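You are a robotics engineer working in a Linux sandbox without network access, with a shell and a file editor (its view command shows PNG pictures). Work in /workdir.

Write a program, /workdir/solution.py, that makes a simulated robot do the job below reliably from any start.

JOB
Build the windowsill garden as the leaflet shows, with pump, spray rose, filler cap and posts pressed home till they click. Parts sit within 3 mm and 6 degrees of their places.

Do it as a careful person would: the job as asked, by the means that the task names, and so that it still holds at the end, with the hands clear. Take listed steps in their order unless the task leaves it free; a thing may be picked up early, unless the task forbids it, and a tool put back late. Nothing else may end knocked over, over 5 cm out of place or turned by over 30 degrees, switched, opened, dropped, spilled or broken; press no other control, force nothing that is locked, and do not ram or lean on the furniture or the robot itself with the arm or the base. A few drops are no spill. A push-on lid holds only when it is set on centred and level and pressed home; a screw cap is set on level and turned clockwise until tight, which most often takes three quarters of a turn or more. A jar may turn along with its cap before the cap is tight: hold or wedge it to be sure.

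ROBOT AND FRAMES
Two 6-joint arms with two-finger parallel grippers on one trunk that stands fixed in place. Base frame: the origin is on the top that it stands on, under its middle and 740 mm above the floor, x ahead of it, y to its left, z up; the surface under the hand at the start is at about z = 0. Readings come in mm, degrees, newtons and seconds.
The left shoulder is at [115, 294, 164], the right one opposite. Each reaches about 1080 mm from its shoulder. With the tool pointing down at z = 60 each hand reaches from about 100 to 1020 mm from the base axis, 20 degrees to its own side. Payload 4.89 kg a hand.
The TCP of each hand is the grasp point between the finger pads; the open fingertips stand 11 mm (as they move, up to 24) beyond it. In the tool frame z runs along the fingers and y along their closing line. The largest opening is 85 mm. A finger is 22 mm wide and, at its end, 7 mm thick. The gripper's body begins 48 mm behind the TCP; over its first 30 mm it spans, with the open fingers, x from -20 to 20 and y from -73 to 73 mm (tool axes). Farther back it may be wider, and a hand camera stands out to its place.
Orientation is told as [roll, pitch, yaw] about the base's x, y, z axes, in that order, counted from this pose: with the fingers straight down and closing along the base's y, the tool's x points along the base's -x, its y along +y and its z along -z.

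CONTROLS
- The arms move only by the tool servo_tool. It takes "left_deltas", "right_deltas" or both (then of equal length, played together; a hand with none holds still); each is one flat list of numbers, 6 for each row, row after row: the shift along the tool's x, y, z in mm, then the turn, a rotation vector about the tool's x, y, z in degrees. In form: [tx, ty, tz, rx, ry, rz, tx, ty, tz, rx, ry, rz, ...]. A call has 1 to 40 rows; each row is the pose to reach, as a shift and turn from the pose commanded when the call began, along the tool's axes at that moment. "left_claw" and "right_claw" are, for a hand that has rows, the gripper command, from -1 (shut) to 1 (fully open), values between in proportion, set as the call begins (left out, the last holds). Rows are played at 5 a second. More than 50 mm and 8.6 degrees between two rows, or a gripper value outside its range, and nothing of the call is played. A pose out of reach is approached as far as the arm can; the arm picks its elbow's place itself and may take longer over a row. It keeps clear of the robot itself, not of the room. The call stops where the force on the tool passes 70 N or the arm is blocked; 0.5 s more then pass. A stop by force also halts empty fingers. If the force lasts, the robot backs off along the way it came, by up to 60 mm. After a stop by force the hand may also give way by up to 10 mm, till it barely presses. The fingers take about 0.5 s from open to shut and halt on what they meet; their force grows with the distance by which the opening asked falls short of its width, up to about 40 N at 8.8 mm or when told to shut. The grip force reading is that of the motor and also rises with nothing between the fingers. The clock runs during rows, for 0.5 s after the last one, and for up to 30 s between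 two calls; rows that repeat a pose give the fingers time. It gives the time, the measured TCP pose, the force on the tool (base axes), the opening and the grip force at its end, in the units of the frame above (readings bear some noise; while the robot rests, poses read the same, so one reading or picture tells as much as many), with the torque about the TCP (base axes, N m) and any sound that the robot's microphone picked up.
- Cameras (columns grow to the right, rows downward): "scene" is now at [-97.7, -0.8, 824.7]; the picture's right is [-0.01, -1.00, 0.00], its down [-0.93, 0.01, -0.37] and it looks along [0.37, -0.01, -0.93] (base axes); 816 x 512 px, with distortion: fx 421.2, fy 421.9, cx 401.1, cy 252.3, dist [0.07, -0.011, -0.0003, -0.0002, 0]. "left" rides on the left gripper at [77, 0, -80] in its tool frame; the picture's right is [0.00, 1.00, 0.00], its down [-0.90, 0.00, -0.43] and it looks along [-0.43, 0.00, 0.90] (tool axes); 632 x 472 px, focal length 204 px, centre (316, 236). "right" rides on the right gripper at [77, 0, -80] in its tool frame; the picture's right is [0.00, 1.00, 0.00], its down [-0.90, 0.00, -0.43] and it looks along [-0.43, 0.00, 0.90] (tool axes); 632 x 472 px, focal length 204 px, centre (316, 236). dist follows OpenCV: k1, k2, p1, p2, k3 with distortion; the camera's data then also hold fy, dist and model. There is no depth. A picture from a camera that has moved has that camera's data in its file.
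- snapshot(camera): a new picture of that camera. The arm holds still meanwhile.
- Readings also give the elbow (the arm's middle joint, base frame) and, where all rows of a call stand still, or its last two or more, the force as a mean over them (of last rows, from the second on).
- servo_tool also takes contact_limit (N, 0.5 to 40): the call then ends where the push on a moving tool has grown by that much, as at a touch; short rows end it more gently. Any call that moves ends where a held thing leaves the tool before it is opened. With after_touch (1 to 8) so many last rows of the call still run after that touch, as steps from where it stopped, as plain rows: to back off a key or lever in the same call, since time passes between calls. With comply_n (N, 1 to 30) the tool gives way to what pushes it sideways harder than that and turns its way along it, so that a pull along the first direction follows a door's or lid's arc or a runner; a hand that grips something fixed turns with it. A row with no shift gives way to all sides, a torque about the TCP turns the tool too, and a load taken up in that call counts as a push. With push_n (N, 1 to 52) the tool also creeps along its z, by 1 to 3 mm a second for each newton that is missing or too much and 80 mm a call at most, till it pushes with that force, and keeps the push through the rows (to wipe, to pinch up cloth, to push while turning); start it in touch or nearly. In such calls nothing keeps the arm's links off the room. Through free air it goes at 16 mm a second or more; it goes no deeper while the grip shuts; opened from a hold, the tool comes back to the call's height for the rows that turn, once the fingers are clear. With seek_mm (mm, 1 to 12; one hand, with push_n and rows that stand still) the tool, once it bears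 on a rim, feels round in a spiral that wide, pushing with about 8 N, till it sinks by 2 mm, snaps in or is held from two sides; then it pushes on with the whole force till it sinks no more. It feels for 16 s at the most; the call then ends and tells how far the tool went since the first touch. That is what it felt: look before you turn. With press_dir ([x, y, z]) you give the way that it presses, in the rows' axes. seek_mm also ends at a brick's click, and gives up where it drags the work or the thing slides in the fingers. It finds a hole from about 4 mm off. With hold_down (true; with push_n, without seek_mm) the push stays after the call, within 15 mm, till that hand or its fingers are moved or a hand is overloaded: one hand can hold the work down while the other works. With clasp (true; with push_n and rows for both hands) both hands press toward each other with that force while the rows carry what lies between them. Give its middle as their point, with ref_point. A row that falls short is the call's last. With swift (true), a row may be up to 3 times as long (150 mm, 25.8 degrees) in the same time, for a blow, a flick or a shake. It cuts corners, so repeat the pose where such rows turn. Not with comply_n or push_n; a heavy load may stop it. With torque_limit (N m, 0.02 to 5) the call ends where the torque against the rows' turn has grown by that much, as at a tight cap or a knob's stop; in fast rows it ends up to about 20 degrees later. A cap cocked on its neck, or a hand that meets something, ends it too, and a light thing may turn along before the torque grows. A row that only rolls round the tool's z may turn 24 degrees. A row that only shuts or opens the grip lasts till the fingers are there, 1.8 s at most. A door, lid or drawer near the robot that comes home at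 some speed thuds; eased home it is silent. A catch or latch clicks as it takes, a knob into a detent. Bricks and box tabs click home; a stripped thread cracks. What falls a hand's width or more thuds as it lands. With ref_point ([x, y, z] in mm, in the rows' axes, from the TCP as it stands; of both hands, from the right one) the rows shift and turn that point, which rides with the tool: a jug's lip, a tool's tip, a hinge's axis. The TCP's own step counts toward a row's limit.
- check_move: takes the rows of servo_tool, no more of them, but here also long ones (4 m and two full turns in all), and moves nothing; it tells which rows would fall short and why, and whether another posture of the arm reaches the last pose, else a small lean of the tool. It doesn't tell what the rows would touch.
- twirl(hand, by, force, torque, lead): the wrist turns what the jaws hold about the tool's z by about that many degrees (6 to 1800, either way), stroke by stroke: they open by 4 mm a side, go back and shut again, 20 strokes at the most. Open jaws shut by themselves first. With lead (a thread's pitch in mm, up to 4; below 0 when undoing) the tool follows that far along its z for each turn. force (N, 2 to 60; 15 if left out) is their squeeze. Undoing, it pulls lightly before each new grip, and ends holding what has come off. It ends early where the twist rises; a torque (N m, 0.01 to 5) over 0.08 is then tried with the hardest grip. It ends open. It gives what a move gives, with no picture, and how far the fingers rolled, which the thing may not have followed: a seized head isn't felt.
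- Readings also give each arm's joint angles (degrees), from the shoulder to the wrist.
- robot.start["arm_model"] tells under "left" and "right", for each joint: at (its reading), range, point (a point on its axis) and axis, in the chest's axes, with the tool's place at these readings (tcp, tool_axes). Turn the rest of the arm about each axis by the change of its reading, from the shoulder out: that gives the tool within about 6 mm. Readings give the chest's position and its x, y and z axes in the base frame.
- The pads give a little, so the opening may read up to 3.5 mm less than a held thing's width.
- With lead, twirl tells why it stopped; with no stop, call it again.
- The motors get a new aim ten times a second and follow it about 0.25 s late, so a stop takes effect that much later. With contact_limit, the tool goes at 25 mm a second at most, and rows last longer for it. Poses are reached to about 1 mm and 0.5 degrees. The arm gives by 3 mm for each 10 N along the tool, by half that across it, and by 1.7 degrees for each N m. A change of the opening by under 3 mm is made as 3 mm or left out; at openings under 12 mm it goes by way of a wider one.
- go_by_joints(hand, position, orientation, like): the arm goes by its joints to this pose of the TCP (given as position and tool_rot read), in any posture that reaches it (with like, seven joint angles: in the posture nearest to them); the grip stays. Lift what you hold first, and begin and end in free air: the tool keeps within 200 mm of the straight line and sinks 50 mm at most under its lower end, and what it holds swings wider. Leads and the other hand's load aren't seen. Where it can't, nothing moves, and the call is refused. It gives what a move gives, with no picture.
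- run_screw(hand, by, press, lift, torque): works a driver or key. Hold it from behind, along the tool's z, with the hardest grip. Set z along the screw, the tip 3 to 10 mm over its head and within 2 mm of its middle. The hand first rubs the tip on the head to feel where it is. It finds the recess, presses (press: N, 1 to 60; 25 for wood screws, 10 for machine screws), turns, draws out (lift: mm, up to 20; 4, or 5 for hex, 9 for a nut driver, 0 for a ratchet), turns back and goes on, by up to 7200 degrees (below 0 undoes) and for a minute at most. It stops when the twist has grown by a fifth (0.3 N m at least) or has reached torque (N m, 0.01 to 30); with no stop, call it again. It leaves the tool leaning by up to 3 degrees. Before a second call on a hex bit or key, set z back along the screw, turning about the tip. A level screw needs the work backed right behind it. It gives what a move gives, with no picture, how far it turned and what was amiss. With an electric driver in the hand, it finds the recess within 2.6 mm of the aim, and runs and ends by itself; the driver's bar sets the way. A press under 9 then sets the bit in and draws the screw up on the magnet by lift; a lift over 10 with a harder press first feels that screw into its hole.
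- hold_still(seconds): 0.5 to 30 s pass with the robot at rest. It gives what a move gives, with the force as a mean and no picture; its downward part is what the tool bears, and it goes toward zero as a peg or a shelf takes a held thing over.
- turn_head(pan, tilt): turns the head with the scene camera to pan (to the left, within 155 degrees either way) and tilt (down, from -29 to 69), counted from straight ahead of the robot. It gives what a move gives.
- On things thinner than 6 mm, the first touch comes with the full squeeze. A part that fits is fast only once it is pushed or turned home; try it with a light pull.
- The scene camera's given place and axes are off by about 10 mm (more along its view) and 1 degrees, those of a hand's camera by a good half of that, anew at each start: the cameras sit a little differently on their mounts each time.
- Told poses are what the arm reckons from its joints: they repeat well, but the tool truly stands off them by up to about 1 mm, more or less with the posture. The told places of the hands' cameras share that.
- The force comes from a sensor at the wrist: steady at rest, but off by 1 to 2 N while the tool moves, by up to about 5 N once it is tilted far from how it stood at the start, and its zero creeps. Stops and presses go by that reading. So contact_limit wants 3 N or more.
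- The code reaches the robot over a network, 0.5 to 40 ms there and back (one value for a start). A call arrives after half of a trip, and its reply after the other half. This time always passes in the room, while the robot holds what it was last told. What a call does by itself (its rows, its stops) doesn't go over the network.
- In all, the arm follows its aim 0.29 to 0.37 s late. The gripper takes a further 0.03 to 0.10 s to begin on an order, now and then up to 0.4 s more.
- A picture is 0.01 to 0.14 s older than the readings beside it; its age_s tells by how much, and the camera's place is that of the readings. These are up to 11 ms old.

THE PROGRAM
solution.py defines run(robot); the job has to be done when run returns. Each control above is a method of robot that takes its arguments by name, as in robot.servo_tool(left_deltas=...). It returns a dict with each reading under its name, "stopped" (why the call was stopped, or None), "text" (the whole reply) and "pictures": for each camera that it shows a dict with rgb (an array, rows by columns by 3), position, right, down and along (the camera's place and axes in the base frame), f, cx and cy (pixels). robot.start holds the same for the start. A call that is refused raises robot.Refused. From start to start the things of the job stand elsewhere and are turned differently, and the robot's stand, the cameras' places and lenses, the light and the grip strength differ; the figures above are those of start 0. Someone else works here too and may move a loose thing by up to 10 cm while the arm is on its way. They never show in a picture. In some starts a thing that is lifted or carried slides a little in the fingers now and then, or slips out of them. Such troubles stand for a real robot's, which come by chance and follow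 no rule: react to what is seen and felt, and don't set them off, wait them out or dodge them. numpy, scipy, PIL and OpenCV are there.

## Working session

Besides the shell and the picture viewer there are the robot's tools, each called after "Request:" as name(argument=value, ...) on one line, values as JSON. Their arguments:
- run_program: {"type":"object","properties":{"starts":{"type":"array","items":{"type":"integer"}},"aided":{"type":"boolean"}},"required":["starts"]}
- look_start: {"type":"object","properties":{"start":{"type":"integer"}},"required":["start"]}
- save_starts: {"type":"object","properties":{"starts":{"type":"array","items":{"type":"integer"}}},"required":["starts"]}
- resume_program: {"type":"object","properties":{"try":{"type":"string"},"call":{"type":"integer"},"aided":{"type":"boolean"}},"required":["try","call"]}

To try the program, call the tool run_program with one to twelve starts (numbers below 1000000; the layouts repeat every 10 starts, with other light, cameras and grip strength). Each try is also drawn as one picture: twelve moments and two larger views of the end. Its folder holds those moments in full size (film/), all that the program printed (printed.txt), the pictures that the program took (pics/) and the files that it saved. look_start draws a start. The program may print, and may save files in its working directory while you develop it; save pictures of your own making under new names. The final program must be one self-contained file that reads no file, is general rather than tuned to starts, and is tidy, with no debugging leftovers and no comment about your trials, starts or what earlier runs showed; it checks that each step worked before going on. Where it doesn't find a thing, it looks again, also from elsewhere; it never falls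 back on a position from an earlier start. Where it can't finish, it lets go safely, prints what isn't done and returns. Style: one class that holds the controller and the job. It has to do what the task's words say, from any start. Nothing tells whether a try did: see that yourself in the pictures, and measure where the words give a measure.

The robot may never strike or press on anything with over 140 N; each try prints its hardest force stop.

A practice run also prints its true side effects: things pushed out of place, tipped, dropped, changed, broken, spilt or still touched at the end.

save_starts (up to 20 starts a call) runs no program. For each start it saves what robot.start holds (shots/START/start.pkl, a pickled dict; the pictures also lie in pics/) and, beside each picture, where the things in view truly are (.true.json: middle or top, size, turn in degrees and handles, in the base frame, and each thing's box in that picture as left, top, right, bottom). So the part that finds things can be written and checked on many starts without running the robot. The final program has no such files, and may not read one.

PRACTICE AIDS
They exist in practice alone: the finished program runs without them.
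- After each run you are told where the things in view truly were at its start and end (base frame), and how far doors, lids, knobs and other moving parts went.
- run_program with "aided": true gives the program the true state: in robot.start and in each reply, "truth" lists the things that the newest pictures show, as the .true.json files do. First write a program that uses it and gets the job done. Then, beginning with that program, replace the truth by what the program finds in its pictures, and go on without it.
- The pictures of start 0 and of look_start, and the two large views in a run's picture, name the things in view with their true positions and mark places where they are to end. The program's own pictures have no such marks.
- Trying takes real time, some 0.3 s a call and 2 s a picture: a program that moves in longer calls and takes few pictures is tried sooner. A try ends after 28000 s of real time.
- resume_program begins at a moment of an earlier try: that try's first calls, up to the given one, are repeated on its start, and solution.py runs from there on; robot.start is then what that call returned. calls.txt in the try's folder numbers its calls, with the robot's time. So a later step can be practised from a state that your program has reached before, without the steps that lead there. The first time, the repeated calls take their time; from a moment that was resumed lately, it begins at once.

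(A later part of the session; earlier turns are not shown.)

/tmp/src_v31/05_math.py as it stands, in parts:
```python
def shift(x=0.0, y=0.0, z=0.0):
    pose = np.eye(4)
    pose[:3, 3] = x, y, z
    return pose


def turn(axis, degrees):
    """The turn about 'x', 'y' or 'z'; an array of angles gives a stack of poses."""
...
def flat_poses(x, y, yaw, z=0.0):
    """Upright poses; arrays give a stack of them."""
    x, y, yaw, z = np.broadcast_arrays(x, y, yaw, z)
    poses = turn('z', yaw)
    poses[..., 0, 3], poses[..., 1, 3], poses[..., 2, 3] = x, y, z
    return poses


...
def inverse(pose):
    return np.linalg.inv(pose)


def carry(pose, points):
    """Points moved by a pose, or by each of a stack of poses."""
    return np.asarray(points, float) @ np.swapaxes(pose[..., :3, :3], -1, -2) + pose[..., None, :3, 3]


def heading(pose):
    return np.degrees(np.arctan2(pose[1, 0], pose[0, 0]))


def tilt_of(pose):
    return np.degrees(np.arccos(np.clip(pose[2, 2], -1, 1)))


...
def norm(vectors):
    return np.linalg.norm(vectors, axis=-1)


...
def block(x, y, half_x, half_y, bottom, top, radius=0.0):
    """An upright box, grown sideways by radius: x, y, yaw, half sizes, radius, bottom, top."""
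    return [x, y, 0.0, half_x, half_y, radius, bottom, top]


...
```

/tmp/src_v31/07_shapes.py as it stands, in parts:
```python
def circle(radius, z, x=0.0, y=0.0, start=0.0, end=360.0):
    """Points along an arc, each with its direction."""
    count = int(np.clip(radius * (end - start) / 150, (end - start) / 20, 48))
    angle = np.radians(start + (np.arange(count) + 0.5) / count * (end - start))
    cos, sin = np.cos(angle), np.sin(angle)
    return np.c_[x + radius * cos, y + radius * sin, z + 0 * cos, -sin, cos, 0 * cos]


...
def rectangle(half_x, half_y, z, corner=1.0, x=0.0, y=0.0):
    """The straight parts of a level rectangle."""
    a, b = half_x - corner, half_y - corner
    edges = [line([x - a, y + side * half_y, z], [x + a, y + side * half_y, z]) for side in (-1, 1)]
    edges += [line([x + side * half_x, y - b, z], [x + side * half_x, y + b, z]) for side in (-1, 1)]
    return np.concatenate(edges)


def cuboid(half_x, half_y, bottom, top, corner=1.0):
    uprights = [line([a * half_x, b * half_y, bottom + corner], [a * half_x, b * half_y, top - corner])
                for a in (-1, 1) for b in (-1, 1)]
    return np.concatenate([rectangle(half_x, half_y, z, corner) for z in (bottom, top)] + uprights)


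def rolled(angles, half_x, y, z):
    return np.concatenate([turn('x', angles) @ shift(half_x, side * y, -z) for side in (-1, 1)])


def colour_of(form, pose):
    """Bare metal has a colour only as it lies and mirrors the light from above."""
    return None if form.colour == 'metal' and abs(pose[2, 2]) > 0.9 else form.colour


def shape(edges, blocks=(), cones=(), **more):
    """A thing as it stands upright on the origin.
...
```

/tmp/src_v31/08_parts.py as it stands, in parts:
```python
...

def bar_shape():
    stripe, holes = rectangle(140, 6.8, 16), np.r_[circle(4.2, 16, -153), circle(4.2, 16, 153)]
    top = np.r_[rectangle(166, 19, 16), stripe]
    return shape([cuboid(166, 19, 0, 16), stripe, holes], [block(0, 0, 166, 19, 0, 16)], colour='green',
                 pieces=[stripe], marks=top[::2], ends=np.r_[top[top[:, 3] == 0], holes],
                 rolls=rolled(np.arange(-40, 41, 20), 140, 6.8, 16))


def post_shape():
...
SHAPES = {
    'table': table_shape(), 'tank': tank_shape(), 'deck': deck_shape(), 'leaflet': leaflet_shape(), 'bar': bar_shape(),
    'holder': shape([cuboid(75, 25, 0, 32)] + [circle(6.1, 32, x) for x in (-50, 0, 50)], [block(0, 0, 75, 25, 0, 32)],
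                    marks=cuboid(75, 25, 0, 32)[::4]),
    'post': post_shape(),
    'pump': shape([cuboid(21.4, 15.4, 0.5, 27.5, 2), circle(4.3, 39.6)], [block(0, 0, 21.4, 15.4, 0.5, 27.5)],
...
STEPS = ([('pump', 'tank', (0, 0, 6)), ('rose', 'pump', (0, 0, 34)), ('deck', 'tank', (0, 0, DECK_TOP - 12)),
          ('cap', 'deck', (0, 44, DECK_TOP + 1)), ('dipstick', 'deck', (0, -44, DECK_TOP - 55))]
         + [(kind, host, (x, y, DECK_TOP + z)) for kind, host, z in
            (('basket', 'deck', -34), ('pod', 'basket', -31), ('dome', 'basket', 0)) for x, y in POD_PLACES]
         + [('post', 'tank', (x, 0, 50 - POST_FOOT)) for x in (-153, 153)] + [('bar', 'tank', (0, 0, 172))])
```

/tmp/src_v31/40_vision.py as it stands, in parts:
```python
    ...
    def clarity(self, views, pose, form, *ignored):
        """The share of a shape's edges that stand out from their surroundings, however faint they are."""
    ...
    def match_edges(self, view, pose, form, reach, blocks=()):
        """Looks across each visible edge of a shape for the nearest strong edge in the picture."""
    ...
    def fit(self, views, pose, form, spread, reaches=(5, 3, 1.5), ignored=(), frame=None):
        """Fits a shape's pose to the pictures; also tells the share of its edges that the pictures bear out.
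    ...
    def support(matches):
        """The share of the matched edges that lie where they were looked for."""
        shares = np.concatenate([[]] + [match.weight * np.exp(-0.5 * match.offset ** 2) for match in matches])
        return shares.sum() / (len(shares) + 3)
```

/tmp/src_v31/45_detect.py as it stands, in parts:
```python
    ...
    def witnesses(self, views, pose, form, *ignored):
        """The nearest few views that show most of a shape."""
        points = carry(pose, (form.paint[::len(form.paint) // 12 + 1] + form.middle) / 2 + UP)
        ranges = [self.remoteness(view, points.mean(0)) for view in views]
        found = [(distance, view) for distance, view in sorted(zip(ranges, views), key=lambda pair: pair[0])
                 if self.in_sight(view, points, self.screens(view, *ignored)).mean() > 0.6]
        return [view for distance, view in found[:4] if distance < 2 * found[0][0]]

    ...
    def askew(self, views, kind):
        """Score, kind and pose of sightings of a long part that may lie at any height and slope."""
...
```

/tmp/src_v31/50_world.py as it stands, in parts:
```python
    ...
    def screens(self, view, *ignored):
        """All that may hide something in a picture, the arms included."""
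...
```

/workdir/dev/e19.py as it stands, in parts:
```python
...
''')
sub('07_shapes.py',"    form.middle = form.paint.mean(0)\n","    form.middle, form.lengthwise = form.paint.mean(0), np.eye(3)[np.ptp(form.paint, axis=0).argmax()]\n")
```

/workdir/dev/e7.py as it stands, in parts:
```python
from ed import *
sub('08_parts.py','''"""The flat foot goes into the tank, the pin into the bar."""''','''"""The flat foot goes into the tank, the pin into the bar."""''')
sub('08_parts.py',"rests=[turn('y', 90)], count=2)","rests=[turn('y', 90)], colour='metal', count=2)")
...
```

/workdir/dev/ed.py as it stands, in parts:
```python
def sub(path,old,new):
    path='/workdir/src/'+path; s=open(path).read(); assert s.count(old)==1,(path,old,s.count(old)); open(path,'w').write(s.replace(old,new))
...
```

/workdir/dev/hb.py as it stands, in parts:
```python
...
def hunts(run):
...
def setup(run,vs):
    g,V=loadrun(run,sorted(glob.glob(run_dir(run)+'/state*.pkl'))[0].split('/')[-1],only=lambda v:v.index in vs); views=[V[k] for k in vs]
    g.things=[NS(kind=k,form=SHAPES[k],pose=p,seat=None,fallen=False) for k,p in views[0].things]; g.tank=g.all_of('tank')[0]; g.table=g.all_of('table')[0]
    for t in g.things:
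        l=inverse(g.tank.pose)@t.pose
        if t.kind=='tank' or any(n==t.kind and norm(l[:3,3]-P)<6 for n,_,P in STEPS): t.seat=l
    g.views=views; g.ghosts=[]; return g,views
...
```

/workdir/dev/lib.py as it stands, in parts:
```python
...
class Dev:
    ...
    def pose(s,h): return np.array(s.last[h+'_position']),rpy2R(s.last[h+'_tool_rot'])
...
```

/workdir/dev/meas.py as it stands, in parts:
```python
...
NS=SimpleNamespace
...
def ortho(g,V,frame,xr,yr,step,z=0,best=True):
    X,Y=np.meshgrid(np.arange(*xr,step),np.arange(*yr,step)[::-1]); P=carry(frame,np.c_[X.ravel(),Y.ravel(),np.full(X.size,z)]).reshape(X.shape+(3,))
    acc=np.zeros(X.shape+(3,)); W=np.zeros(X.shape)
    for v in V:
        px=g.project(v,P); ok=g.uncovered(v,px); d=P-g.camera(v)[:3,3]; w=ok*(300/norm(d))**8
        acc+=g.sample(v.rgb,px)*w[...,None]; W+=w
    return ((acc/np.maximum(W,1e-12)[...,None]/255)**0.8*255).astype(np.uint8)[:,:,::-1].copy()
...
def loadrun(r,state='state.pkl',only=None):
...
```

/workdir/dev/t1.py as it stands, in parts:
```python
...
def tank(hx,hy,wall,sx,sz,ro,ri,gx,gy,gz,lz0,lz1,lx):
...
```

View /workdir/runs/032_start141/film.png

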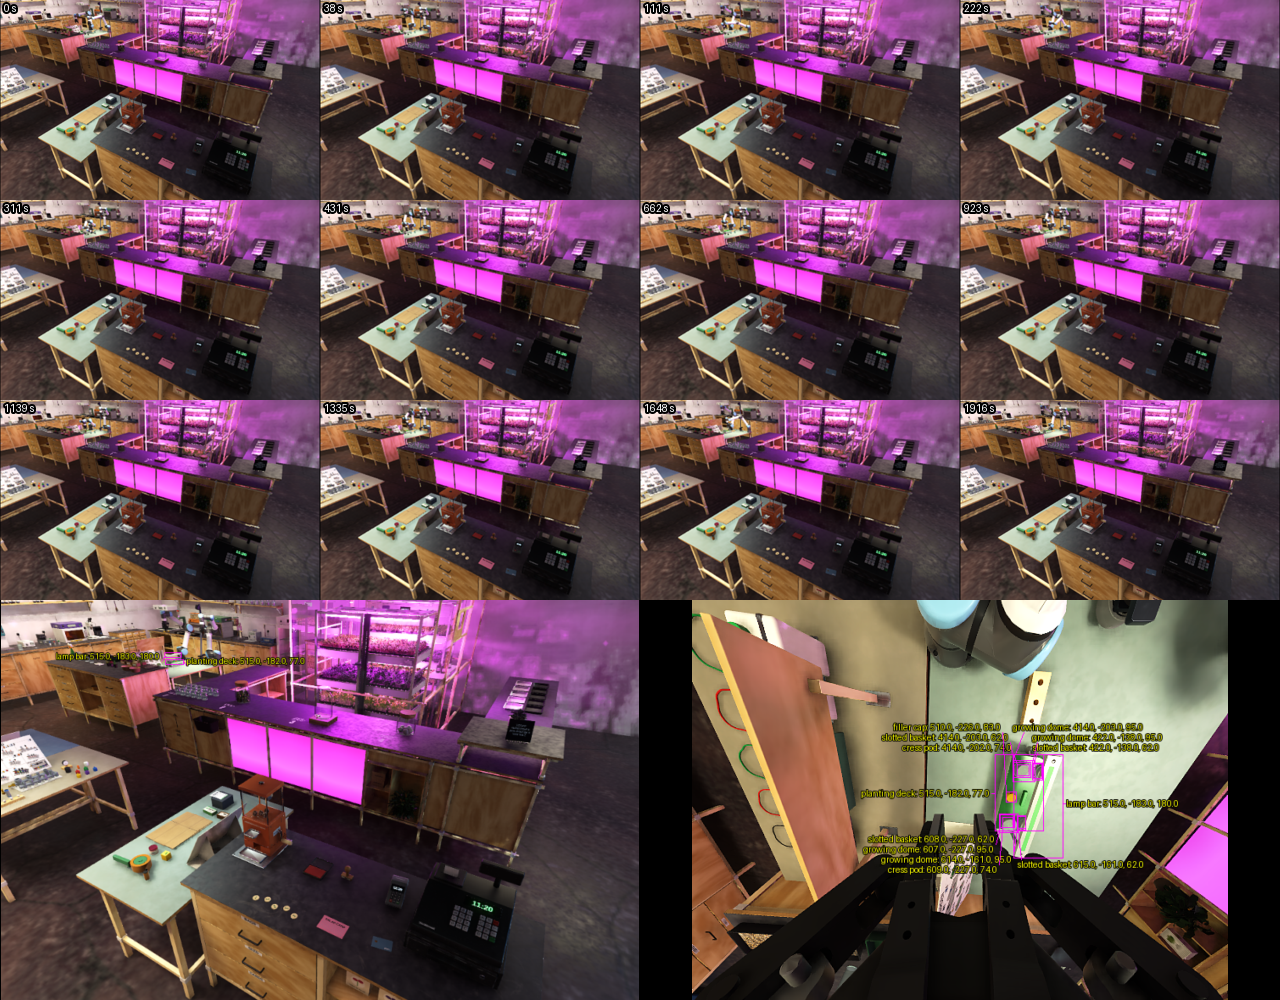

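```bash
cd /workdir/dev && cat t53.py; cat meas.py; cat t83.py; grep -n "let fall\|find_large\|look_at\|seek" ../runs/031_start137/log.txt | tail -30 | cut -c1-170
```

```text
from meas import *
# usage: scale cols run:call[,call..] ...  -> upper 2/3 of pictures
sc=float(sys.argv[1]); cols=int(sys.argv[2]); ims=[]
for a in sys.argv[3:]:
    run,cs=a.split(':'); g,V=loadrun(run,only=lambda v:False); want=[int(c[1:]) if c[0]=='v' else min(V,key=lambda v:abs(v.call-int(c))).index for c in cs.split(',')]
    g,V=loadrun(run,only=lambda v:v.index in want)
    for k in want:
        v=V[k]; im=((v.rgb[:340,:,::-1]/255.)**0.8*255).astype(np.uint8)[::-1,::-1]; im=cv2.resize(im,None,fx=sc,fy=sc,interpolation=cv2.INTER_AREA)
        cv2.putText(im,f'{run[-2:]}:{v.call} v{k}',(5,20),0,0.55,(0,255,255),2); ims.append(im)
sheet(ims,cols)
import sys; sys.path.insert(0,'/workdir/dev')
import garden as G, numpy as np, pickle, cv2
from garden import *
NS=SimpleNamespace
def views_from_log(path,start):
    st=pickle.load(open(f'/workdir/shots/{start}/start.pkl','rb')); g=GardenBuilder(NS(start=st)); V=[]
    for l in pickle.load(open(path,'rb')):
        h=l['hand']; g.state=dict(st); g.state[h+'_position']=l['pos']; g.state[h+'_tool_rot']=l['rot']; g.state[h+'_joint angles']=l['q']
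        V.append(g.make_view(h,l['pic']))
    return g,V
def draw(g,view,items,scale=3,pad=15,size=None,match=True):
    """crop around the items [(pose,form)] with the outline drawn"""
    ms=[g.match_edges(view,p,f,1.5) for p,f in items]; uv=np.concatenate([g.project(view,carry(p,m.edges[:,:3])) for (p,f),m in zip(items,ms)])
    if len(uv)==0: uv=np.array([[316.,236]])
    lo=np.maximum(uv.min(0)-pad,0).astype(int); hi=np.minimum(uv.max(0)+pad,[632,472]).astype(int)
    if size: scale=min(size[0]/(hi-lo)[0],size[1]/(hi-lo)[1])
    im=cv2.resize(view.rgb[lo[1]:hi[1],lo[0]:hi[0],::-1],None,fx=scale,fy=scale,interpolation=cv2.INTER_CUBIC); im=((im/255.)**0.75*255).astype(np.uint8)
    w=np.concatenate([m.weight*np.exp(-0.5*m.offset**2) for m in ms])
    for a,b in zip(uv,w): cv2.circle(im,tuple((((a-lo+0.5)*scale-0.5)*8).astype(int)),10,(255,0,0) if b>0.5 else (0,0,255),-1,cv2.LINE_AA,3)
    im=im[::-1,::-1]
    if size:
        o=np.zeros((size[1],size[0],3),np.uint8); o[:im.shape[0],:im.shape[1]]=im[:size[1],:size[0]]; im=o
    return np.ascontiguousarray(im)
def sheet(ims,cols,path='/workdir/dev/m1.png'):
    ims=list(ims)
    while len(ims)%cols: ims.append(ims[0]*0)
    cv2.imwrite(path,np.vstack([np.hstack(ims[r:r+cols]) for r in range(0,len(ims),cols)]))
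def joint(g,items,hands=(),reaches=(6,4,3,2,1.5,1.5),verbose=True):
    """items: dict(views, pose, make(dims)->form, dims, dsig, spread). Frees camera mounts of hands. dims are linearised numerically."""
    for reach in reaches:
        M=[]
        for it in items:
            d=np.array(it['dims'],float); f=it['make'](*d)
            for v in it['views']:
                m=g.match_edges(v,it['pose'],f,reach)
                if len(m.points)==0: continue
                eye=carry(inverse(it['pose']),[g.camera(v)[:3,3]])[0]
                def allpts(ff):
                    ff=NS(**vars(ff)); ff.blocks=np.array([drum(1,-900,-899)]); return g.outline(ff,eye)[:,:3]
                A=allpts(f); idx=norm(m.points[:,None]-A[None]).argmin(1); D=[]
                for k in range(len(d)):
                    for eps in (1e-3,-1e-3):
                        e=d.copy(); e[k]+=eps; B=allpts(it['make'](*e))
                        if len(B)==len(A): break
                    D.append((B-A)[idx]/eps if len(B)==len(A) else 0*m.points)
                M.append((it,m,m.points.copy(),np.array(D).reshape(len(d),len(idx),3)))
        def unpack(x):
            k=0; mo={h:g.mount[h] for h in HANDS}; out={}
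            for h in hands: mo[h]=g.mount[h]@twist(x[k:k+6]*[10,10,10,1,1,1]); k+=6
            for it in items:
                fr=shift(*it['pose'][:3,3]); n=len(it['dims'])
                out[id(it)]=(fr@twist(x[k:k+6]*it['spread'])@inverse(fr)@it['pose'],x[k+6:k+6+n]*it['dsig']); k+=6+n
            return mo,out
        def res(x):
            mo,out=unpack(x); r=[x]
            for it,m,P,D in M:
                pose,dd=out[id(it)]; m.points=P+np.tensordot(dd,D,1); r.append(g.misfit(m,pose,m.view.told@mo[m.view.hand],0.3*reach))
            return np.concatenate(r)
        x=least_squares(res,np.zeros(6*len(hands)+sum(6+len(it['dims']) for it in items)),max_nfev=15).x
        mo,out=unpack(x); g.mount=mo
        for it in items: it['pose'],dd=out[id(it)]; it['dims']=np.array(it['dims'])+dd
    if verbose:
        for h in hands: print(h,untwist(g.mount[h]).round(2))
        for it in items: print(it['name'],it['pose'][:3,3].round(1),round(heading(it['pose']),2),np.round(it['dims'],2))
def load(path):
    d=pickle.load(open(path,'rb')); st=dict(d['state']); st['pictures']={}
    g=GardenBuilder(NS(start=st)); g.saved=d
    return g,d['views']
def truth(V):
    T={}
    for v in V:
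        for t in (v.truth or []): T[(t['name'],round(t['centre'][0]/8),round(t['centre'][1]/8))]=t
    return list(T.values())
def ortho(g,V,frame,xr,yr,step,z=0,best=True):
    X,Y=np.meshgrid(np.arange(*xr,step),np.arange(*yr,step)[::-1]); P=carry(frame,np.c_[X.ravel(),Y.ravel(),np.full(X.size,z)]).reshape(X.shape+(3,))
    acc=np.zeros(X.shape+(3,)); W=np.zeros(X.shape)
    for v in V:
        px=g.project(v,P); ok=g.uncovered(v,px); d=P-g.camera(v)[:3,3]; w=ok*(300/norm(d))**8
        acc+=g.sample(v.rgb,px)*w[...,None]; W+=w
    return ((acc/np.maximum(W,1e-12)[...,None]/255)**0.8*255).astype(np.uint8)[:,:,::-1].copy()
import glob
def run_dir(r): return r if '/' in str(r) else sorted(glob.glob(f'/workdir/runs/{r}*'))[0]
def loadrun(r,state='state.pkl',only=None):
    import harness
    r=run_dir(r); V=[]; f=open(r+'/views.seq','rb'); P=sorted([p for p in glob.glob(r+'/pics/*.png') if '/000_' not in p],key=lambda p:int(p.split('/')[-1].split('_')[0]))
    while True:
        try: d=pickle.load(f)
        except EOFError: break
        v=NS(**d)
        if only is None or only(v): v.rgb=cv2.imread(P[len(V)])[:,:,::-1].copy()
        V.append(v)
    d=pickle.load(open(r+'/'+state,'rb')); g=GardenBuilder(NS(start=d['state'])); harness.restore(g,d)
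    return g,V
"""replay the last find_small of every hunt; show how recheck changed the best scores"""
from hb import *
old=GardenBuilder.recheck; log=[]
def rc(s,views,score,kind,pose,count):
    r=old(s,views,score,kind,pose,count)
    if score>0.48: log.append((score,r[0],kind,carry(pose,[SHAPES[kind].middle])[0],count))
    return r
GardenBuilder.recheck=rc
for run in sys.argv[1:]:
    last=None
    for kind,vs,fall in hunts(run):
        if kind not in SMALL_PARTS or len(vs)<3 or len(vs)>8: continue
        g,views=setup(run,vs); c,tilt=true_of(g,views,kind)
        if c is None or last is not None and norm(c-last)<3: continue
        last=c; g.ghosts=[NS(kind=kind,form=SHAPES[kind],pose=shift(*fall))]; g.sought=[c]; log.clear(); n=len(g.things)
        g.find_small(g.landing_places(),[kind],True); new=g.things[n:]
        print(run[-3:],kind,len(vs),f't{tilt}',*[f'OK t{tilt_of(t.pose):.0f}' if norm(carry(t.pose,[t.form.middle])[0]-c)<15+20*(kind=='dipstick') else 'WRONG' for t in new] or ['none'],
              *[f"{'T' if norm(m-c)<20 else 'F'}{n}:{a:.2f}>{b:.2f}" for a,b,k,m,n in log if b<a-0.005 and k==kind][:6],flush=True)
1183:[1131 t2148]         look_at [ 259.2 -324.3   20. ] 350 -> v244
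1184:[1134 t2162]         look_at [ 132. -212.   20.] 350 -> v245
1185:[1137 t2175]         look_at [917.8 197.9  20. ] 350 -> v246
1187:[1140 t2187]         look_at [227.3 184.7  20. ] 350 -> v247
1188:[1140 t2187]       find_large bar -> None
1189:[1140 t2187]     seek bar -> None
1190:[1143 t2191]       look_at [556.  -94.6 101. ] 300 -> v248
1191:[1146 t2196]       look_at [556.  -94.6 101. ] 300 -> v249
1193:[1149 t2203]         look_at [ 727.  -114.6   20. ] 350 -> v250
1194:[1153 t2218]         look_at [ 311.6 -200.8   20. ] 350 -> v251
1195:[1156 t2231]         look_at [ 581.1 -183.9   20. ] 350 -> v252
1197:[1160 t2244]         look_at [646.5 211.   20. ] 350 -> v253
1198:[1163 t2253]         look_at [259.1 156.6  20. ] 350 -> v254
1201:[1167 t2267]         look_at [925.4  78.2  20. ] 350 -> v255
1202:[1170 t2278]         look_at [464.7 -76.1 121.4] 350 -> v256
1204:[1174 t2296]         look_at [  70.2 -185.9   20. ] 350 -> v257
1205:[1174 t2296]       find_large bar -> None
1206:[1174 t2296]     seek bar -> None
1208:[1179 t2317]       look_at [556.  -94.6 101. ] 300 -> v258
1209:[1182 t2323]       look_at [556.  -94.6 101. ] 300 -> v259
1210:[1185 t2331]         look_at [ 405.2 -255.    20. ] 350 -> v260
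1211:[1188 t2342]         look_at [622.2 119.3  20. ] 350 -> v261
1213:[1192 t2354]         look_at [ 727.  -114.6   20. ] 350 -> v262
1215:[1195 t2365]         look_at [201.1 122.9  20. ] 350 -> v263
1217:[1199 t2380]         look_at [800.  160.5  20. ] 350 -> v264
1219:[1202 t2389]         look_at [369.5 313.9  20. ] 350 -> v265
1221:[1205 t2400]         look_at [ 132. -212.   20.] 350 -> v266
1222:[1208 t2411]         look_at [ 676.5 -268.1   20. ] 350 -> v267
1223:[1208 t2411]       find_large bar -> None
1224:[1208 t2411]     seek bar -> None
```

```bash
cd /workdir/dev && export OMP_NUM_THREADS=1 && python3 t53.py 0.75 3 031_start137:v218,v219,v248 031_start138:v263,v264,v265 031_start135:v217,v218,v219; cat hb.py; grep -l "found bar" ../runs/*/log.txt | while read f; do echo $f $(grep "found bar" $f | sed 's/.*found bar//' | cut -c1-60); done
```

```text
"""hunt bench: groups of views of each seek"""
from meas import *
import re,time
def hunts(run):
    L=open(run_dir(run)+'/log.txt').read().split('\n'); out=[]; vs=[]; fall=None
    for l in L:
        m=re.search(r'look_at .*-> v(\d+)',l)
        if m: vs.append(int(m.group(1)))
        m=re.search(r' lose <(\w+) \[([^]]*)\]',l)
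        if m: fall=np.array(m.group(2).split(),float)
        if ' take <' in l or 'STEP' in l or 'seek_garden' in l: vs=[]
        m=re.search(r' seek (\w+) ->',l)
        if m: out.append((m.group(1),vs,fall)); vs=[]
    return out
def setup(run,vs):
    g,V=loadrun(run,sorted(glob.glob(run_dir(run)+'/state*.pkl'))[0].split('/')[-1],only=lambda v:v.index in vs); views=[V[k] for k in vs]
    g.things=[NS(kind=k,form=SHAPES[k],pose=p,seat=None,fallen=False) for k,p in views[0].things]; g.tank=g.all_of('tank')[0]; g.table=g.all_of('table')[0]
    for t in g.things:
        l=inverse(g.tank.pose)@t.pose
        if t.kind=='tank' or any(n==t.kind and norm(l[:3,3]-P)<6 for n,_,P in STEPS): t.seat=l
    g.views=views; g.ghosts=[]; return g,views
def true_of(g,views,kind):
    f=SHAPES[kind]
    T=[(np.array(t['centre']),t['tilt']) for v in views for t in v.truth or [] if t['name'].split()[-1]==kind and all(norm((t['centre']-carry(d.pose,[f.middle])[0])[:2])>12 for d in g.all_of(kind))]
    return T[-1] if T else (None,None)
RUNS='021_start42 021_start43 021_start45 021_start47 024_start60 024_start62 024_start64 024_start68'.split()
if __name__=='__main__':
  for run in RUNS:
    last=None
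    for kind,vs,fall in hunts(run):
        if kind not in sys.argv[1:] or len(vs)<3: continue
        g,views=setup(run,vs[:6]); c,tilt=true_of(g,views,kind)
        if c is None or last is not None and norm(c-last)<3: continue
        last=c; f=SHAPES[kind]; views=views[:4]; P=g.landing_places(); t0=time.time()
        r=np.max([g.hints(views,f,s,P) for s in f.stances],0); near=norm((P-c)[:,:2])<15; rt=r[near].max(initial=-1); rank=0; rr=r.copy()
        while rr.max()>rt and rank<30: rr[norm(P-P[rr.argmax()])<30]=-2; rank+=1
        S=g.sightings(views,kind,P,f.stances[:2 if kind=='dome' else None]); ok=lambda q:norm((carry(q,[f.middle])[0]-c)[:2])<15
        print(run[-2:],kind,f'v{vs[0]}+{len(vs)}',c,f't{tilt} d{norm((c-fall)[:2]):.0f} shows{sum(g.shows(v,g.on_top(c)) for v in views)} hint {rt:.2f}/{r.max():.2f} rank{rank}',
          'true',*[f'{s:.2f}t{tilt_of(q):.0f}' for s,k,q in S if ok(q) and k==kind][:2],'false',*[f'{s:.2f}' for s,k,q in S if not ok(q) and k==kind],flush=True)
../runs/021_start42/log.txt [ -7. -181. 16.] tilt0 true[-7.0, -181.0, 8.0]t0
../runs/021_start43/log.txt [ 119. -170. 16.] tilt0 true[119.0, -171.0, 8.0]t0
../runs/021_start45/log.txt [ -56. -134. 16.] tilt0 true[-55.0, -133.0, 8.0]t0
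../runs/021_start47/log.txt [122. 30. 16.] tilt0 true[122.0, 29.0, 8.0]t0
../runs/023_start51/log.txt [ 133. -242. 16.] tilt0 true[133.0, -241.0, 8.0]t0
../runs/023_start52/log.txt [ -6. -181. 16.] tilt0 true[-7.0, -181.0, 8.0]t0
../runs/023_start55/log.txt [ -56. -133. 16.] tilt0 true[-55.0, -133.0, 8.0]t0
../runs/023_start56/log.txt [-177. -190. 16.] tilt0 true[-176.0, -189.0, 8.0]t0
../runs/023_start57/log.txt [121. 30. 16.] tilt0 true[122.0, 29.0, 8.0]t0 [835. 204. 16.] tilt0 true[836.0, 202.0, 8.0]t0
../runs/023_start59/log.txt [155. -91. 16.] tilt0 true[156.0, -92.0, 8.0]t0
../runs/024_start60/log.txt [ -78. -143. 16.] tilt0 true[-76.0, -142.0, 8.0]t0
../runs/024_start62/log.txt [ -7. -182. 16.] tilt0 true[-7.0, -181.0, 8.0]t0 [ 3. -189. 16.] tilt0 true[3.0, -188.0, 8.0]t0 [383. 631. 16.] tilt0 true[383.0, 630.0, 8.0]t0
../runs/024_start63/log.txt [ 118. -171. 16.] tilt0 true[119.0, -171.0, 8.0]t0 [167. 164. 16.] tilt0
../runs/024_start64/log.txt [ 94. -299. 16.] tilt0 true[93.0, -299.0, 8.0]t0 [ 88. -284. 16.] tilt0 true[88.0, -284.0, 8.0]t0
../runs/024_start68/log.txt [ -92. -121. 16.] tilt0 true[-93.0, -121.0, 8.0]t0
../runs/025_start70/log.txt [ -77. -143. 16.] tilt0 true[-76.0, -142.0, 8.0]t0
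../runs/025_start71/log.txt [ 132. -241. 16.] tilt0 true[133.0, -241.0, 8.0]t0
../runs/025_start73/log.txt [ 118. -171. 16.] tilt0 true[119.0, -171.0, 8.0]t0
../runs/025_start74/log.txt [ 93. -299. 16.] tilt0 true[93.0, -299.0, 8.0]t0
../runs/025_start76/log.txt [-178. -191. 16.] tilt0 true[-176.0, -189.0, 8.0]t0
../runs/025_start77/log.txt [122. 29. 16.] tilt0 true[122.0, 29.0, 8.0]t0
../runs/026_start80/log.txt [ -76. -142. 16.] tilt0 true[-76.0, -142.0, 8.0]t0
../runs/026_start81/log.txt [ 135. -240. 16.] tilt0 true[133.0, -241.0, 8.0]t0
../runs/026_start82/log.txt [ -7. -180. 16.] tilt0 true[-7.0, -181.0, 8.0]t0
../runs/026_start83/log.txt [ 118. -171. 16.] tilt0 true[119.0, -171.0, 8.0]t0
../runs/026_start84/log.txt [ 92. -300. 16.] tilt0 true[93.0, -299.0, 8.0]t0
../runs/026_start85/log.txt [ -55. -133. 16.] tilt0 true[-55.0, -133.0, 8.0]t0
../runs/026_start86/log.txt [-178. -189. 16.] tilt0 true[-176.0, -189.0, 8.0]t0
../runs/026_start87/log.txt [123. 29. 16.] tilt0 true[122.0, 29.0, 8.0]t0
../runs/026_start88/log.txt [ -93. -121. 16.] tilt0 true[-93.0, -121.0, 8.0]t0
../runs/026_start89/log.txt [155. -92. 16.] tilt0 true[156.0, -92.0, 8.0]t0
../runs/027_start90/log.txt [ -77. -143. 16.] tilt0 true[-76.0, -142.0, 8.0]t0
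../runs/027_start91/log.txt [ 134. -240. 16.] tilt0 true[133.0, -241.0, 8.0]t0
../runs/027_start92/log.txt [ -7. -181. 16.] tilt0 true[-7.0, -181.0, 8.0]t0
../runs/027_start93/log.txt [ 118. -172. 16.] tilt0 true[119.0, -171.0, 8.0]t0 [ 469. -268. 16.] tilt0 [ 457. -299. 57.] tilt14 true[457.0, -296.0, 50.0]t14
../runs/027_start94/log.txt [ 92. -299. 16.] tilt0 true[93.0, -299.0, 8.0]t0
../runs/027_start95/log.txt [ -55. -134. 16.] tilt0 true[-55.0, -133.0, 8.0]t0
../runs/028_start101/log.txt [ 134. -241. 16.] tilt0 true[133.0, -241.0, 8.0]t0
../runs/028_start104/log.txt [ 92. -299. 16.] tilt0 true[93.0, -299.0, 8.0]t0 [419. 443. 16.] tilt0 true[420.0, 444.0, 8.0]t0
../runs/028_start106/log.txt [-176. -189. 16.] tilt0 true[-176.0, -189.0, 8.0]t0
../runs/028_start107/log.txt [122. 30. 16.] tilt0 true[122.0, 29.0, 8.0]t0
../runs/028_start109/log.txt [156. -92. 16.] tilt0 true[156.0, -92.0, 8.0]t0
../runs/029_start110/log.txt [ -78. -143. 16.] tilt0 true[-76.0, -142.0, 8.0]t0
../runs/029_start112/log.txt [ -8. -181. 16.] tilt0 true[-7.0, -181.0, 8.0]t0
../runs/029_start113/log.txt [ 117. -173. 16.] tilt0 true[119.0, -171.0, 8.0]t0
../runs/029_start115/log.txt [ -57. -133. 16.] tilt0 true[-55.0, -133.0, 8.0]t0
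../runs/029_start118/log.txt [ -95. -122. 16.] tilt0 true[-93.0, -121.0, 8.0]t0
../runs/030_start120/log.txt [ -76. -142. 16.] tilt0 true[-76.0, -142.0, 8.0]t0
../runs/030_start121/log.txt [ 134. -240. 16.] tilt0 true[133.0, -241.0, 8.0]t0
../runs/030_start124/log.txt [ 92. -299. 16.] tilt0 true[93.0, -299.0, 8.0]t0
../runs/030_start126/log.txt [-177. -190. 16.] tilt0 true[-176.0, -189.0, 8.0]t0
../runs/030_start129/log.txt [156. -92. 16.] tilt0 true[156.0, -92.0, 8.0]t0
../runs/031_start132/log.txt [ -5. -181. 16.] tilt0 true[-7.0, -181.0, 8.0]t0 [ 349. -230. 16.] tilt0 true[348.0, -230.0, 8.0]t0 [ 352. -230. 16.] tilt0 true[351.0, -231.0, 8.0]t0
../runs/031_start133/log.txt [ 118. -171. 16.] tilt0 true[119.0, -171.0, 8.0]t0 [ 126. -170. 16.] tilt0 true[125.0, -170.0, 8.0]t0 [ 133. -160. 16.] tilt0 true[133.0, -160.0, 8.0]t0 [ 539. -138. 132.] tilt0 true[539.0, -139.0, 124.0]t0 [ 539. -139. 133.] tilt0 true[539.0, -140.0, 124.0]t0 [ 541. -139. 132.] tilt0 true[541.0, -139.0, 124.0]t0 [ 536. -139. 132.] tilt0 true[536.0, -139.0, 124.0]t0 [ 537. -139. 133.] tilt0 true[537.0, -139.0, 124.0]t0 [ 539. -139. 133.] tilt0 true[540.0, -139.0, 124.0]t0 [ 538. -138. 132.] tilt0 true[538.0, -139.0, 124.0]t0 [ 538. -138. 132.] tilt1 true[538.0, -138.0, 124.0]t0 [ 539. -138. 132.] tilt0 true[540.0, -139.0, 124.0]t0
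../runs/031_start135/log.txt [ -56. -133. 16.] tilt0 true[-55.0, -133.0, 8.0]t0
../runs/031_start137/log.txt [123. 29. 16.] tilt0 true[122.0, 29.0, 8.0]t0 [384. 91. 16.] tilt0 true[384.0, 90.0, 8.0]t0
../runs/031_start138/log.txt [ -93. -122. 16.] tilt0 true[-93.0, -121.0, 8.0]t0 [ -4. -278. 16.] tilt0 true[-5.0, -277.0, 8.0]t0
```

View /workdir/dev/m1.png

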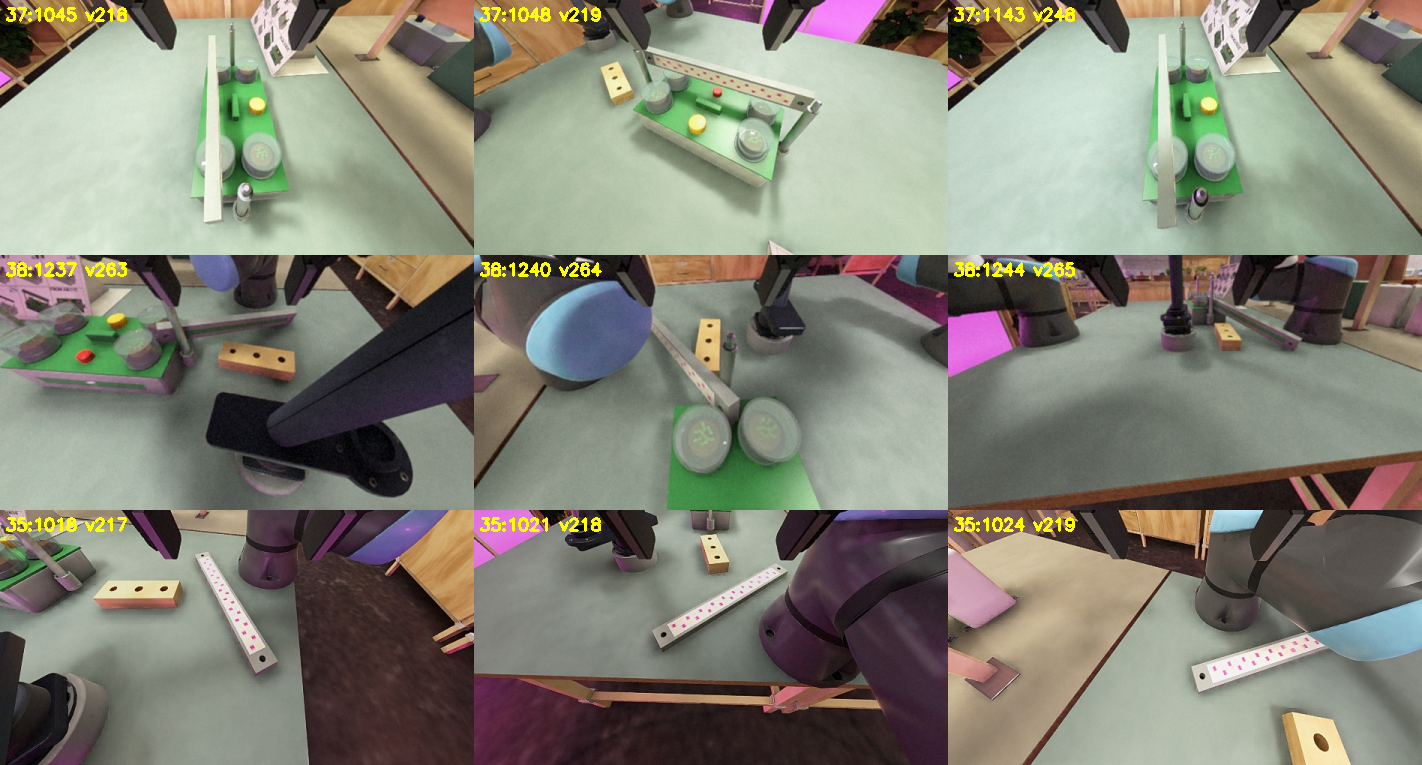

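```bash
cd /workdir/dev && export OMP_NUM_THREADS=1 && cat > t84.py <<'EOF'
from hb import *
# underside of the bar, rectified
g,views=setup('031_start135',[217,218]); f=SHAPES['bar']
T=[t for v in views for t in v.truth if 'bar' in t['name']][-1]; print(T)
best=None
for yaw in (T['yaw'],-T['yaw']):
    p=shift(*T['centre'])@turn('z',yaw)@turn('x',180)@shift(z=-8)
    p,s=g.fit(views,p,f,(3,3,0,0,0,2)); print(yaw,s,g.clarity(views,p,f))
    if best is None or s>best[0]: best=s,p
p=best[1]
ims=[ortho(g,[v],p,(-175,175),(-25,25),0.28,z=0) for v in views]
im=np.vstack(ims); cv2.imwrite('m1.png',im)
for i in ims:
    prof=np.median(i[:,200:1000].astype(float).mean(2),1); d=np.abs(np.diff(prof)); k=[j for j in range(3,len(d)-3) if d[j]==d[j-3:j+4].max() and d[j]>2]; print([round(25-0.28*(j+1),1) for j in k])
    prof=np.median(i[55:125].astype(float).mean(2),0); d=np.abs(np.diff(prof)); k=[j for j in range(5,len(d)-5) if d[j]==d[j-5:j+6].max() and d[j]>3 and abs(j*0.28-175)>135]; print([round(-175+0.28*(j+.5),1) for j in k])
EOF
python3 t84.py
cat > t85.py <<'EOF'
"""last true places of seated things against the true deck"""
from meas import *
for run in sys.argv[1:]:
    try: g,V=loadrun(run,only=lambda v:False)
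    except Exception as e: continue
    last={}
    for v in V[-12:]:
        D=[t for t in v.truth or [] if 'deck' in t['name']]
        if not D or abs(D[0]['centre'][2]-77)>2: continue
        F=flat_poses(*D[0]['centre'][:2],heading(g.tank.pose))
        for t in v.truth:
            c=carry(inverse(F),[t['centre']])[0]
            for i,(k,_,P) in enumerate(STEPS):
                if t['name'].split()[-1]==k and norm(c[:2]-P[:2])<20: last[i]=(k,norm(c[:2]-P[:2]),t['tilt'])
    print(run.split('/')[-1],len(last),*[f'{k}{d:.1f}t{t}' for k,d,t in last.values() if d>2.1 or t>3])
EOF
python3 t85.py ../runs/02[6-9]_* ../runs/03[01]_*
```

```text
{'name': 'lamp bar', 'centre': [53.0, -276.0, 8.0], 'size': [332.0, 38.0, 16.0], 'yaw': -14.0, 'tilt': 180, 'foot_top_z': [0.0, 16.0]}
-14.0 0.8981396586230387 0.8510105109258512
14.0 0.21120309119469624 0.21132834605815123
[18.6, 14.6, -14.2, -16.2, -16.7, -19.0]
[-166.2, -154.1, -140.4, 149.9, 153.9]
[19.1, 16.6, 14.1, -14.8, -19.0]
[-165.9, -155.0, -151.6, -140.4, -140.1, 142.1, 150.8, 155.0, 156.7, 160.9, 161.1]
027_start90 17
027_start91 2
027_start92 16
027_start93 16 pod2.7t0 dome2.3t0 pod2.2t0 pod2.8t0 dome2.2t0
027_start94 16
027_start95 16
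028_start101 16 dome2.2t0
028_start104 17
028_start106 16
028_start107 17
028_start109 16 pod2.2t0
029_start110 0
029_start112 16
029_start113 16 dome2.2t0
029_start115 16
029_start118 16
030_start120 17
030_start121 16
030_start124 16
030_start126 16
030_start129 16
031_start132 16
031_start133 16 bar3.2t0
031_start135 15
031_start137 15
031_start138 15 dome2.3t0 dome2.2t0
```

```bash
cd /workdir/dev && export OMP_NUM_THREADS=1 && cat > /tmp/e3.py <<'EOF'
from ed import *
sub('07_shapes.py','''    """Bare metal has a colour only as it lies and mirrors the light from above."""
    return None if form.colour == 'metal' and abs(pose[2, 2]) > 0.9 else form.colour''',
'''    """Bare metal has a colour only as it lies and mirrors the light from above, a green top only as it faces up."""
    return None if {'metal': abs(pose[2, 2]) > 0.9, 'green': pose[2, 2] < 0.5}.get(form.colour) else form.colour''')
sub('08_parts.py','''def bar_shape():
    stripe, holes = rectangle(140, 6.8, 16), np.r_[circle(4.2, 16, -153), circle(4.2, 16, 153)]
    top = np.r_[rectangle(166, 19, 16), stripe]
    return shape([cuboid(166, 19, 0, 16), stripe, holes], [block(0, 0, 166, 19, 0, 16)], colour='green',
                 pieces=[stripe], marks=top[::2], ends=np.r_[top[top[:, 3] == 0], holes],
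                 rolls=rolled(np.arange(-40, 41, 20), 140, 6.8, 16))''','''def bar_shape():
    """A green stripe runs along its top, the lamps along its underside."""
    stripe, lamps = rectangle(140, 6.8, 16), rectangle(140, 14.4, 0)
    top, holes = np.r_[rectangle(166, 19, 16), stripe], np.r_[circle(4.2, 16, -153), circle(4.2, 16, 153)]
    on_edge = [rolled([-105, -90, -75, 75, 90, 105], 166, 19, z) for z in (0, 16)]
    return shape([cuboid(166, 19, 0, 16), stripe, holes, lamps], [block(0, 0, 166, 19, 0, 16)], colour='green',
                 pieces=[stripe], marks=np.r_[top, rectangle(166, 19, 0)][::2], ends=np.r_[top[top[:, 3] == 0], holes],
                 rolls=np.concatenate([rolled(np.arange(-40, 41, 20), 140, 6.8, 16)] + on_edge))''')
EOF
PYTHONPATH=. python3 /tmp/e3.py; ./build.sh; cat > t86.py <<'EOF'
from hb import *
f=SHAPES['bar']
for run in sys.argv[1:]:
    n=0
    for kind,vs,fall in hunts(run):
        if kind!='bar': continue
        n+=1
        if n>3: break
        for m in range(2,len(vs)+1,1 if len(vs)<6 else 2):
            g,views=setup(run,vs[:m]); T=[t for v in views for t in v.truth or [] if 'bar' in t['name']]
            if not T: continue
            T=T[-1]; g.ghosts=[NS(kind=kind,form=f,pose=shift(*fall))]; t0=time.time()
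            R=g.askew(views[-4:],'bar')
            print(run[-3:],f'v{vs[0]}+{m}',f"t{T['tilt']}",*[f"{'T' if norm(carry(p,[[0,0,8]])[0]-T['centre'])<8 else 'f'}{s:.2f}t{tilt_of(p):.0f}{'+' if p[1,2]>0 else '-'}" for s,k,p in sorted(R,key=lambda o:-o[0])[:5]],f'{time.time()-t0:.0f}s',flush=True)
EOF
python3 t86.py 031_start137 > /tmp/a.txt & python3 t86.py 031_start138 027_start93; wait; cat /tmp/a.txt
```

```text
2108 dev/garden.py
138 v257+2 t0 T0.88t0+ T0.88t0+ f0.53t90- f0.51t91+ f0.51t84- 2s
138 v263+2 t98 f0.59t102- f0.52t74+ f0.51t111- f0.49t78+ f0.42t74+ 2s
138 v263+4 t98 f0.59t102- f0.53t83- T0.50t98+ f0.44t90+ f0.39t90- 3s
138 v263+6 t98 f0.66t82- f0.51t87+ f0.32t44+ f0.32t110+ f0.31t72- 3s
138 v263+8 t98 f0.73t98+ f0.69t83+ f0.68t77- f0.68t79- f0.61t87+ 3s
138 v263+10 t98 T0.50t82+ f0.48t90- f0.48t90+ f0.08t84+ f0.08t2- 3s
138 v273+2 t98 f0.63t69+ f0.57t102- f0.56t75+ T0.56t69+ f0.52t78+ 2s
138 v273+4 t98 T0.64t98+ f0.59t69+ T0.55t82- f0.46t106- f0.43t92+ 4s
138 v273+6 t98 f0.69t89- f0.63t82+ f0.61t90- f0.61t99+ f0.44t90+ 4s
138 v273+8 t98 T0.88t98+ T0.79t91+ f0.73t90- f0.69t87- f0.69t97+ 3s
138 v273+10 t98 f0.32t80- f0.26t79+ f0.25t90- f0.22t98+ f0.20t27- 3s
t93 v182+2 t14 f0.36t105- f0.36t101- f0.34t80+ f0.08t28+ f0.04t31+ 2s
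t93 v182+3 t14 f0.37t90- f0.36t90+ f0.36t80+ f0.32t103- f0.26t28+ 3s
t93 v182+4 t14 f0.62t96- f0.54t90+ f0.38t102+ f0.20t89+ f0.15t91+ 4s
t93 v182+5 t14 f0.66t90- f0.62t96- f0.49t73+ f0.36t85- f0.31t21- 4s
t93 v193+2 t14 T0.85t14- T0.85t14- f0.56t104- f0.56t95+ f0.52t100+ 2s
137 v212+2 t0 T0.87t0+ T0.87t0+ f0.64t78- f0.60t68+ f0.60t68+ 2s
137 v218+2 t90 T0.88t90+ T0.78t92- f0.75t89+ T0.70t97- f0.60t98- 2s
137 v218+4 t90 T0.80t90+ T0.80t90+ T0.78t92- T0.71t82+ T0.70t97- 4s
137 v218+6 t90 f0.69t93+ T0.66t90+ f0.49t94+ f0.49t89- T0.41t33+ 4s
137 v218+8 t90 f0.69t93+ f0.49t135+ f0.39t103+ f0.37t98+ f0.37t93- 4s
137 v218+10 t90 T0.71t92+ f0.54t68+ T0.49t98- f0.30t12- f0.26t12- 4s
137 v228+2 t90 T0.85t90+ T0.85t90+ f0.62t88+ T0.55t80- T0.55t79- 2s
137 v228+4 t90 T0.85t90+ T0.85t90+ T0.59t90- T0.55t79- f0.55t117- 4s
137 v228+6 t90 f0.50t89+ f0.46t90- f0.41t89+ f0.27t90+ f0.22t89+ 3s
137 v228+8 t90 f0.40t70- f0.35t32+ f0.34t29+ f0.31t56- f0.31t91- 4s
137 v228+10 t90 f0.40t93+ f0.39t94+ f0.36t71+ f0.35t90- f0.26t118- 2s
```

```bash
cd /workdir/dev && export OMP_NUM_THREADS=1 && cat > t86.py <<'EOF'
from hb import *
f=SHAPES['bar']
for run in sys.argv[1:]:
    n=0
    for kind,vs,fall in hunts(run):
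        if kind!='bar': continue
        n+=1
        if n>3: break
        for m in range(2,len(vs)+1,1 if len(vs)<6 else 2):
            g,views=setup(run,vs[:m]); T=[t for v in views for t in v.truth or [] if 'bar' in t['name']]
            if not T: continue
            T=T[-1]; g.ghosts=[NS(kind=kind,form=f,pose=shift(*fall))]; t0=time.time()
            R=g.askew(views[-4:],'bar'); out=[]
            for s,k,p in R:
                W=g.witnesses(views,p,f); 
                if not W: continue
                sup=g.support([g.match_edges(v,p,f,1.5,g.screens(v)) for v in W]); out.append((sup,g.clarity(W,p,f),len(W),s,p))
            print(run[-3:],f'v{vs[0]}+{m}',f"t{T['tilt']}",*[f"{'T' if norm(carry(p,[[0,0,8]])[0]-T['centre'])<8 else 'f'}{u:.2f}/{c:.2f}w{w}t{tilt_of(p):.0f}{'+' if p[1,2]>0 else '-'}" for u,c,w,s,p in sorted(out,key=lambda o:-o[0])[:4]],flush=True)
EOF
python3 t86.py 031_start137 > /tmp/a.txt & python3 t86.py 031_start138 027_start93; wait; cat /tmp/a.txt
```

```text
138 v257+2 t0 T0.95/0.89w2t0+ T0.95/0.89w2t0+ f0.59/0.56w2t91+ f0.57/0.53w2t91+
138 v263+2 t98 f0.61/0.54w2t78+ f0.60/0.64w2t102- f0.60/0.56w2t111- f0.57/0.63w2t40-
138 v263+4 t98 f0.68/0.69w2t90+ f0.63/0.64w2t90- f0.60/0.64w2t102- f0.58/0.58w2t83-
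138 v263+6 t98 f0.54/0.50w3t87+ f0.49/0.55w3t82- f0.38/0.33w3t72- f0.36/0.37w3t44+
138 v263+8 t98 f0.63/0.66w4t98+ f0.57/0.54w4t83+ f0.52/0.49w4t87+ f0.51/0.54w4t79-
138 v263+10 t98 f0.70/0.73w2t90- f0.66/0.67w2t2- f0.61/0.56w3t90+ f0.52/0.52w1t2-
138 v273+2 t98 f0.65/0.68w2t69+ T0.64/0.61w2t69+ f0.61/0.57w2t78+ f0.59/0.55w2t111-
138 v273+4 t98 T0.77/0.69w2t98+ f0.68/0.68w2t92+ f0.63/0.33w2t92+ f0.62/0.64w2t69+
138 v273+6 t98 f0.77/0.67w2t92+ f0.74/0.65w2t91+ f0.66/0.59w2t88- f0.58/0.63w3t90-
138 v273+8 t98 T0.73/0.74w4t98+ f0.60/0.63w4t97+ T0.60/0.63w4t91+ f0.59/0.63w4t90-
138 v273+10 t98 f0.69/0.71w2t27- f0.39/0.37w1t98+ f0.36/0.29w3t79+ f0.35/0.50w1t80-
t93 v182+2 t14 f0.66/0.68w2t28+ f0.59/0.54w2t31+ f0.59/0.61w2t101- f0.58/0.59w2t80+
t93 v182+3 t14 f0.87/0.83w1t17+ f0.67/0.61w2t90+ f0.66/0.68w2t28+ f0.65/0.67w2t13+
t93 v182+4 t14 f0.86/0.40w2t91+ f0.81/0.45w2t89+ f0.76/0.40w2t89- f0.73/0.60w2t90+
t93 v182+5 t14 f0.81/0.45w2t89+ f0.76/0.40w2t89- f0.74/0.71w2t90- f0.72/0.58w3t21-
t93 v193+2 t14 T0.90/0.92w2t14- T0.90/0.92w2t14- f0.64/0.50w2t98- f0.59/0.61w2t95+
137 v212+2 t0 T0.93/0.96w2t0+ T0.93/0.96w2t0+ f0.57/0.69w2t78- f0.53/0.65w2t68+
137 v218+2 t90 T0.82/0.93w2t90+ T0.76/0.83w2t92- f0.73/0.80w2t89+ T0.71/0.75w2t97-
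137 v218+4 t90 T0.84/0.85w3t90+ T0.84/0.85w3t90+ T0.76/0.83w2t92- T0.71/0.76w3t82+
137 v218+6 t90 T0.85/0.81w4t90+ f0.65/0.66w2t89- f0.56/0.58w2t94+ f0.52/0.49w1t46-
137 v218+8 t90 f0.53/0.48w3t42- f0.50/0.53w3t135+ f0.44/0.43w2t93- f0.39/0.38w3t98+
137 v218+10 t90 T0.81/0.80w4t92+ T0.40/0.57w3t98- f0.38/0.53w1t68+ f0.32/0.39w3t12-
137 v228+2 t90 T0.90/0.90w2t90+ T0.90/0.90w2t90+ f0.62/0.67w2t88+ f0.58/0.58w2t86-
137 v228+4 t90 T0.90/0.90w2t90+ T0.90/0.90w2t90+ T0.67/0.64w2t90- f0.61/0.61w2t51-
137 v228+6 t90 f0.62/0.66w2t1- f0.41/0.52w3t13+ f0.38/0.51w3t13+ f0.32/0.23w1t89+
137 v228+8 t90 f0.31/0.42w4t15+ f0.29/0.36w2t32+ f0.29/0.29w2t56- f0.24/0.29w3t91-
137 v228+10 t90 f0.58/0.55w2t5+ f0.57/0.62w3t4- f0.34/0.30w2t13+ f0.27/0.18w2t118-
```

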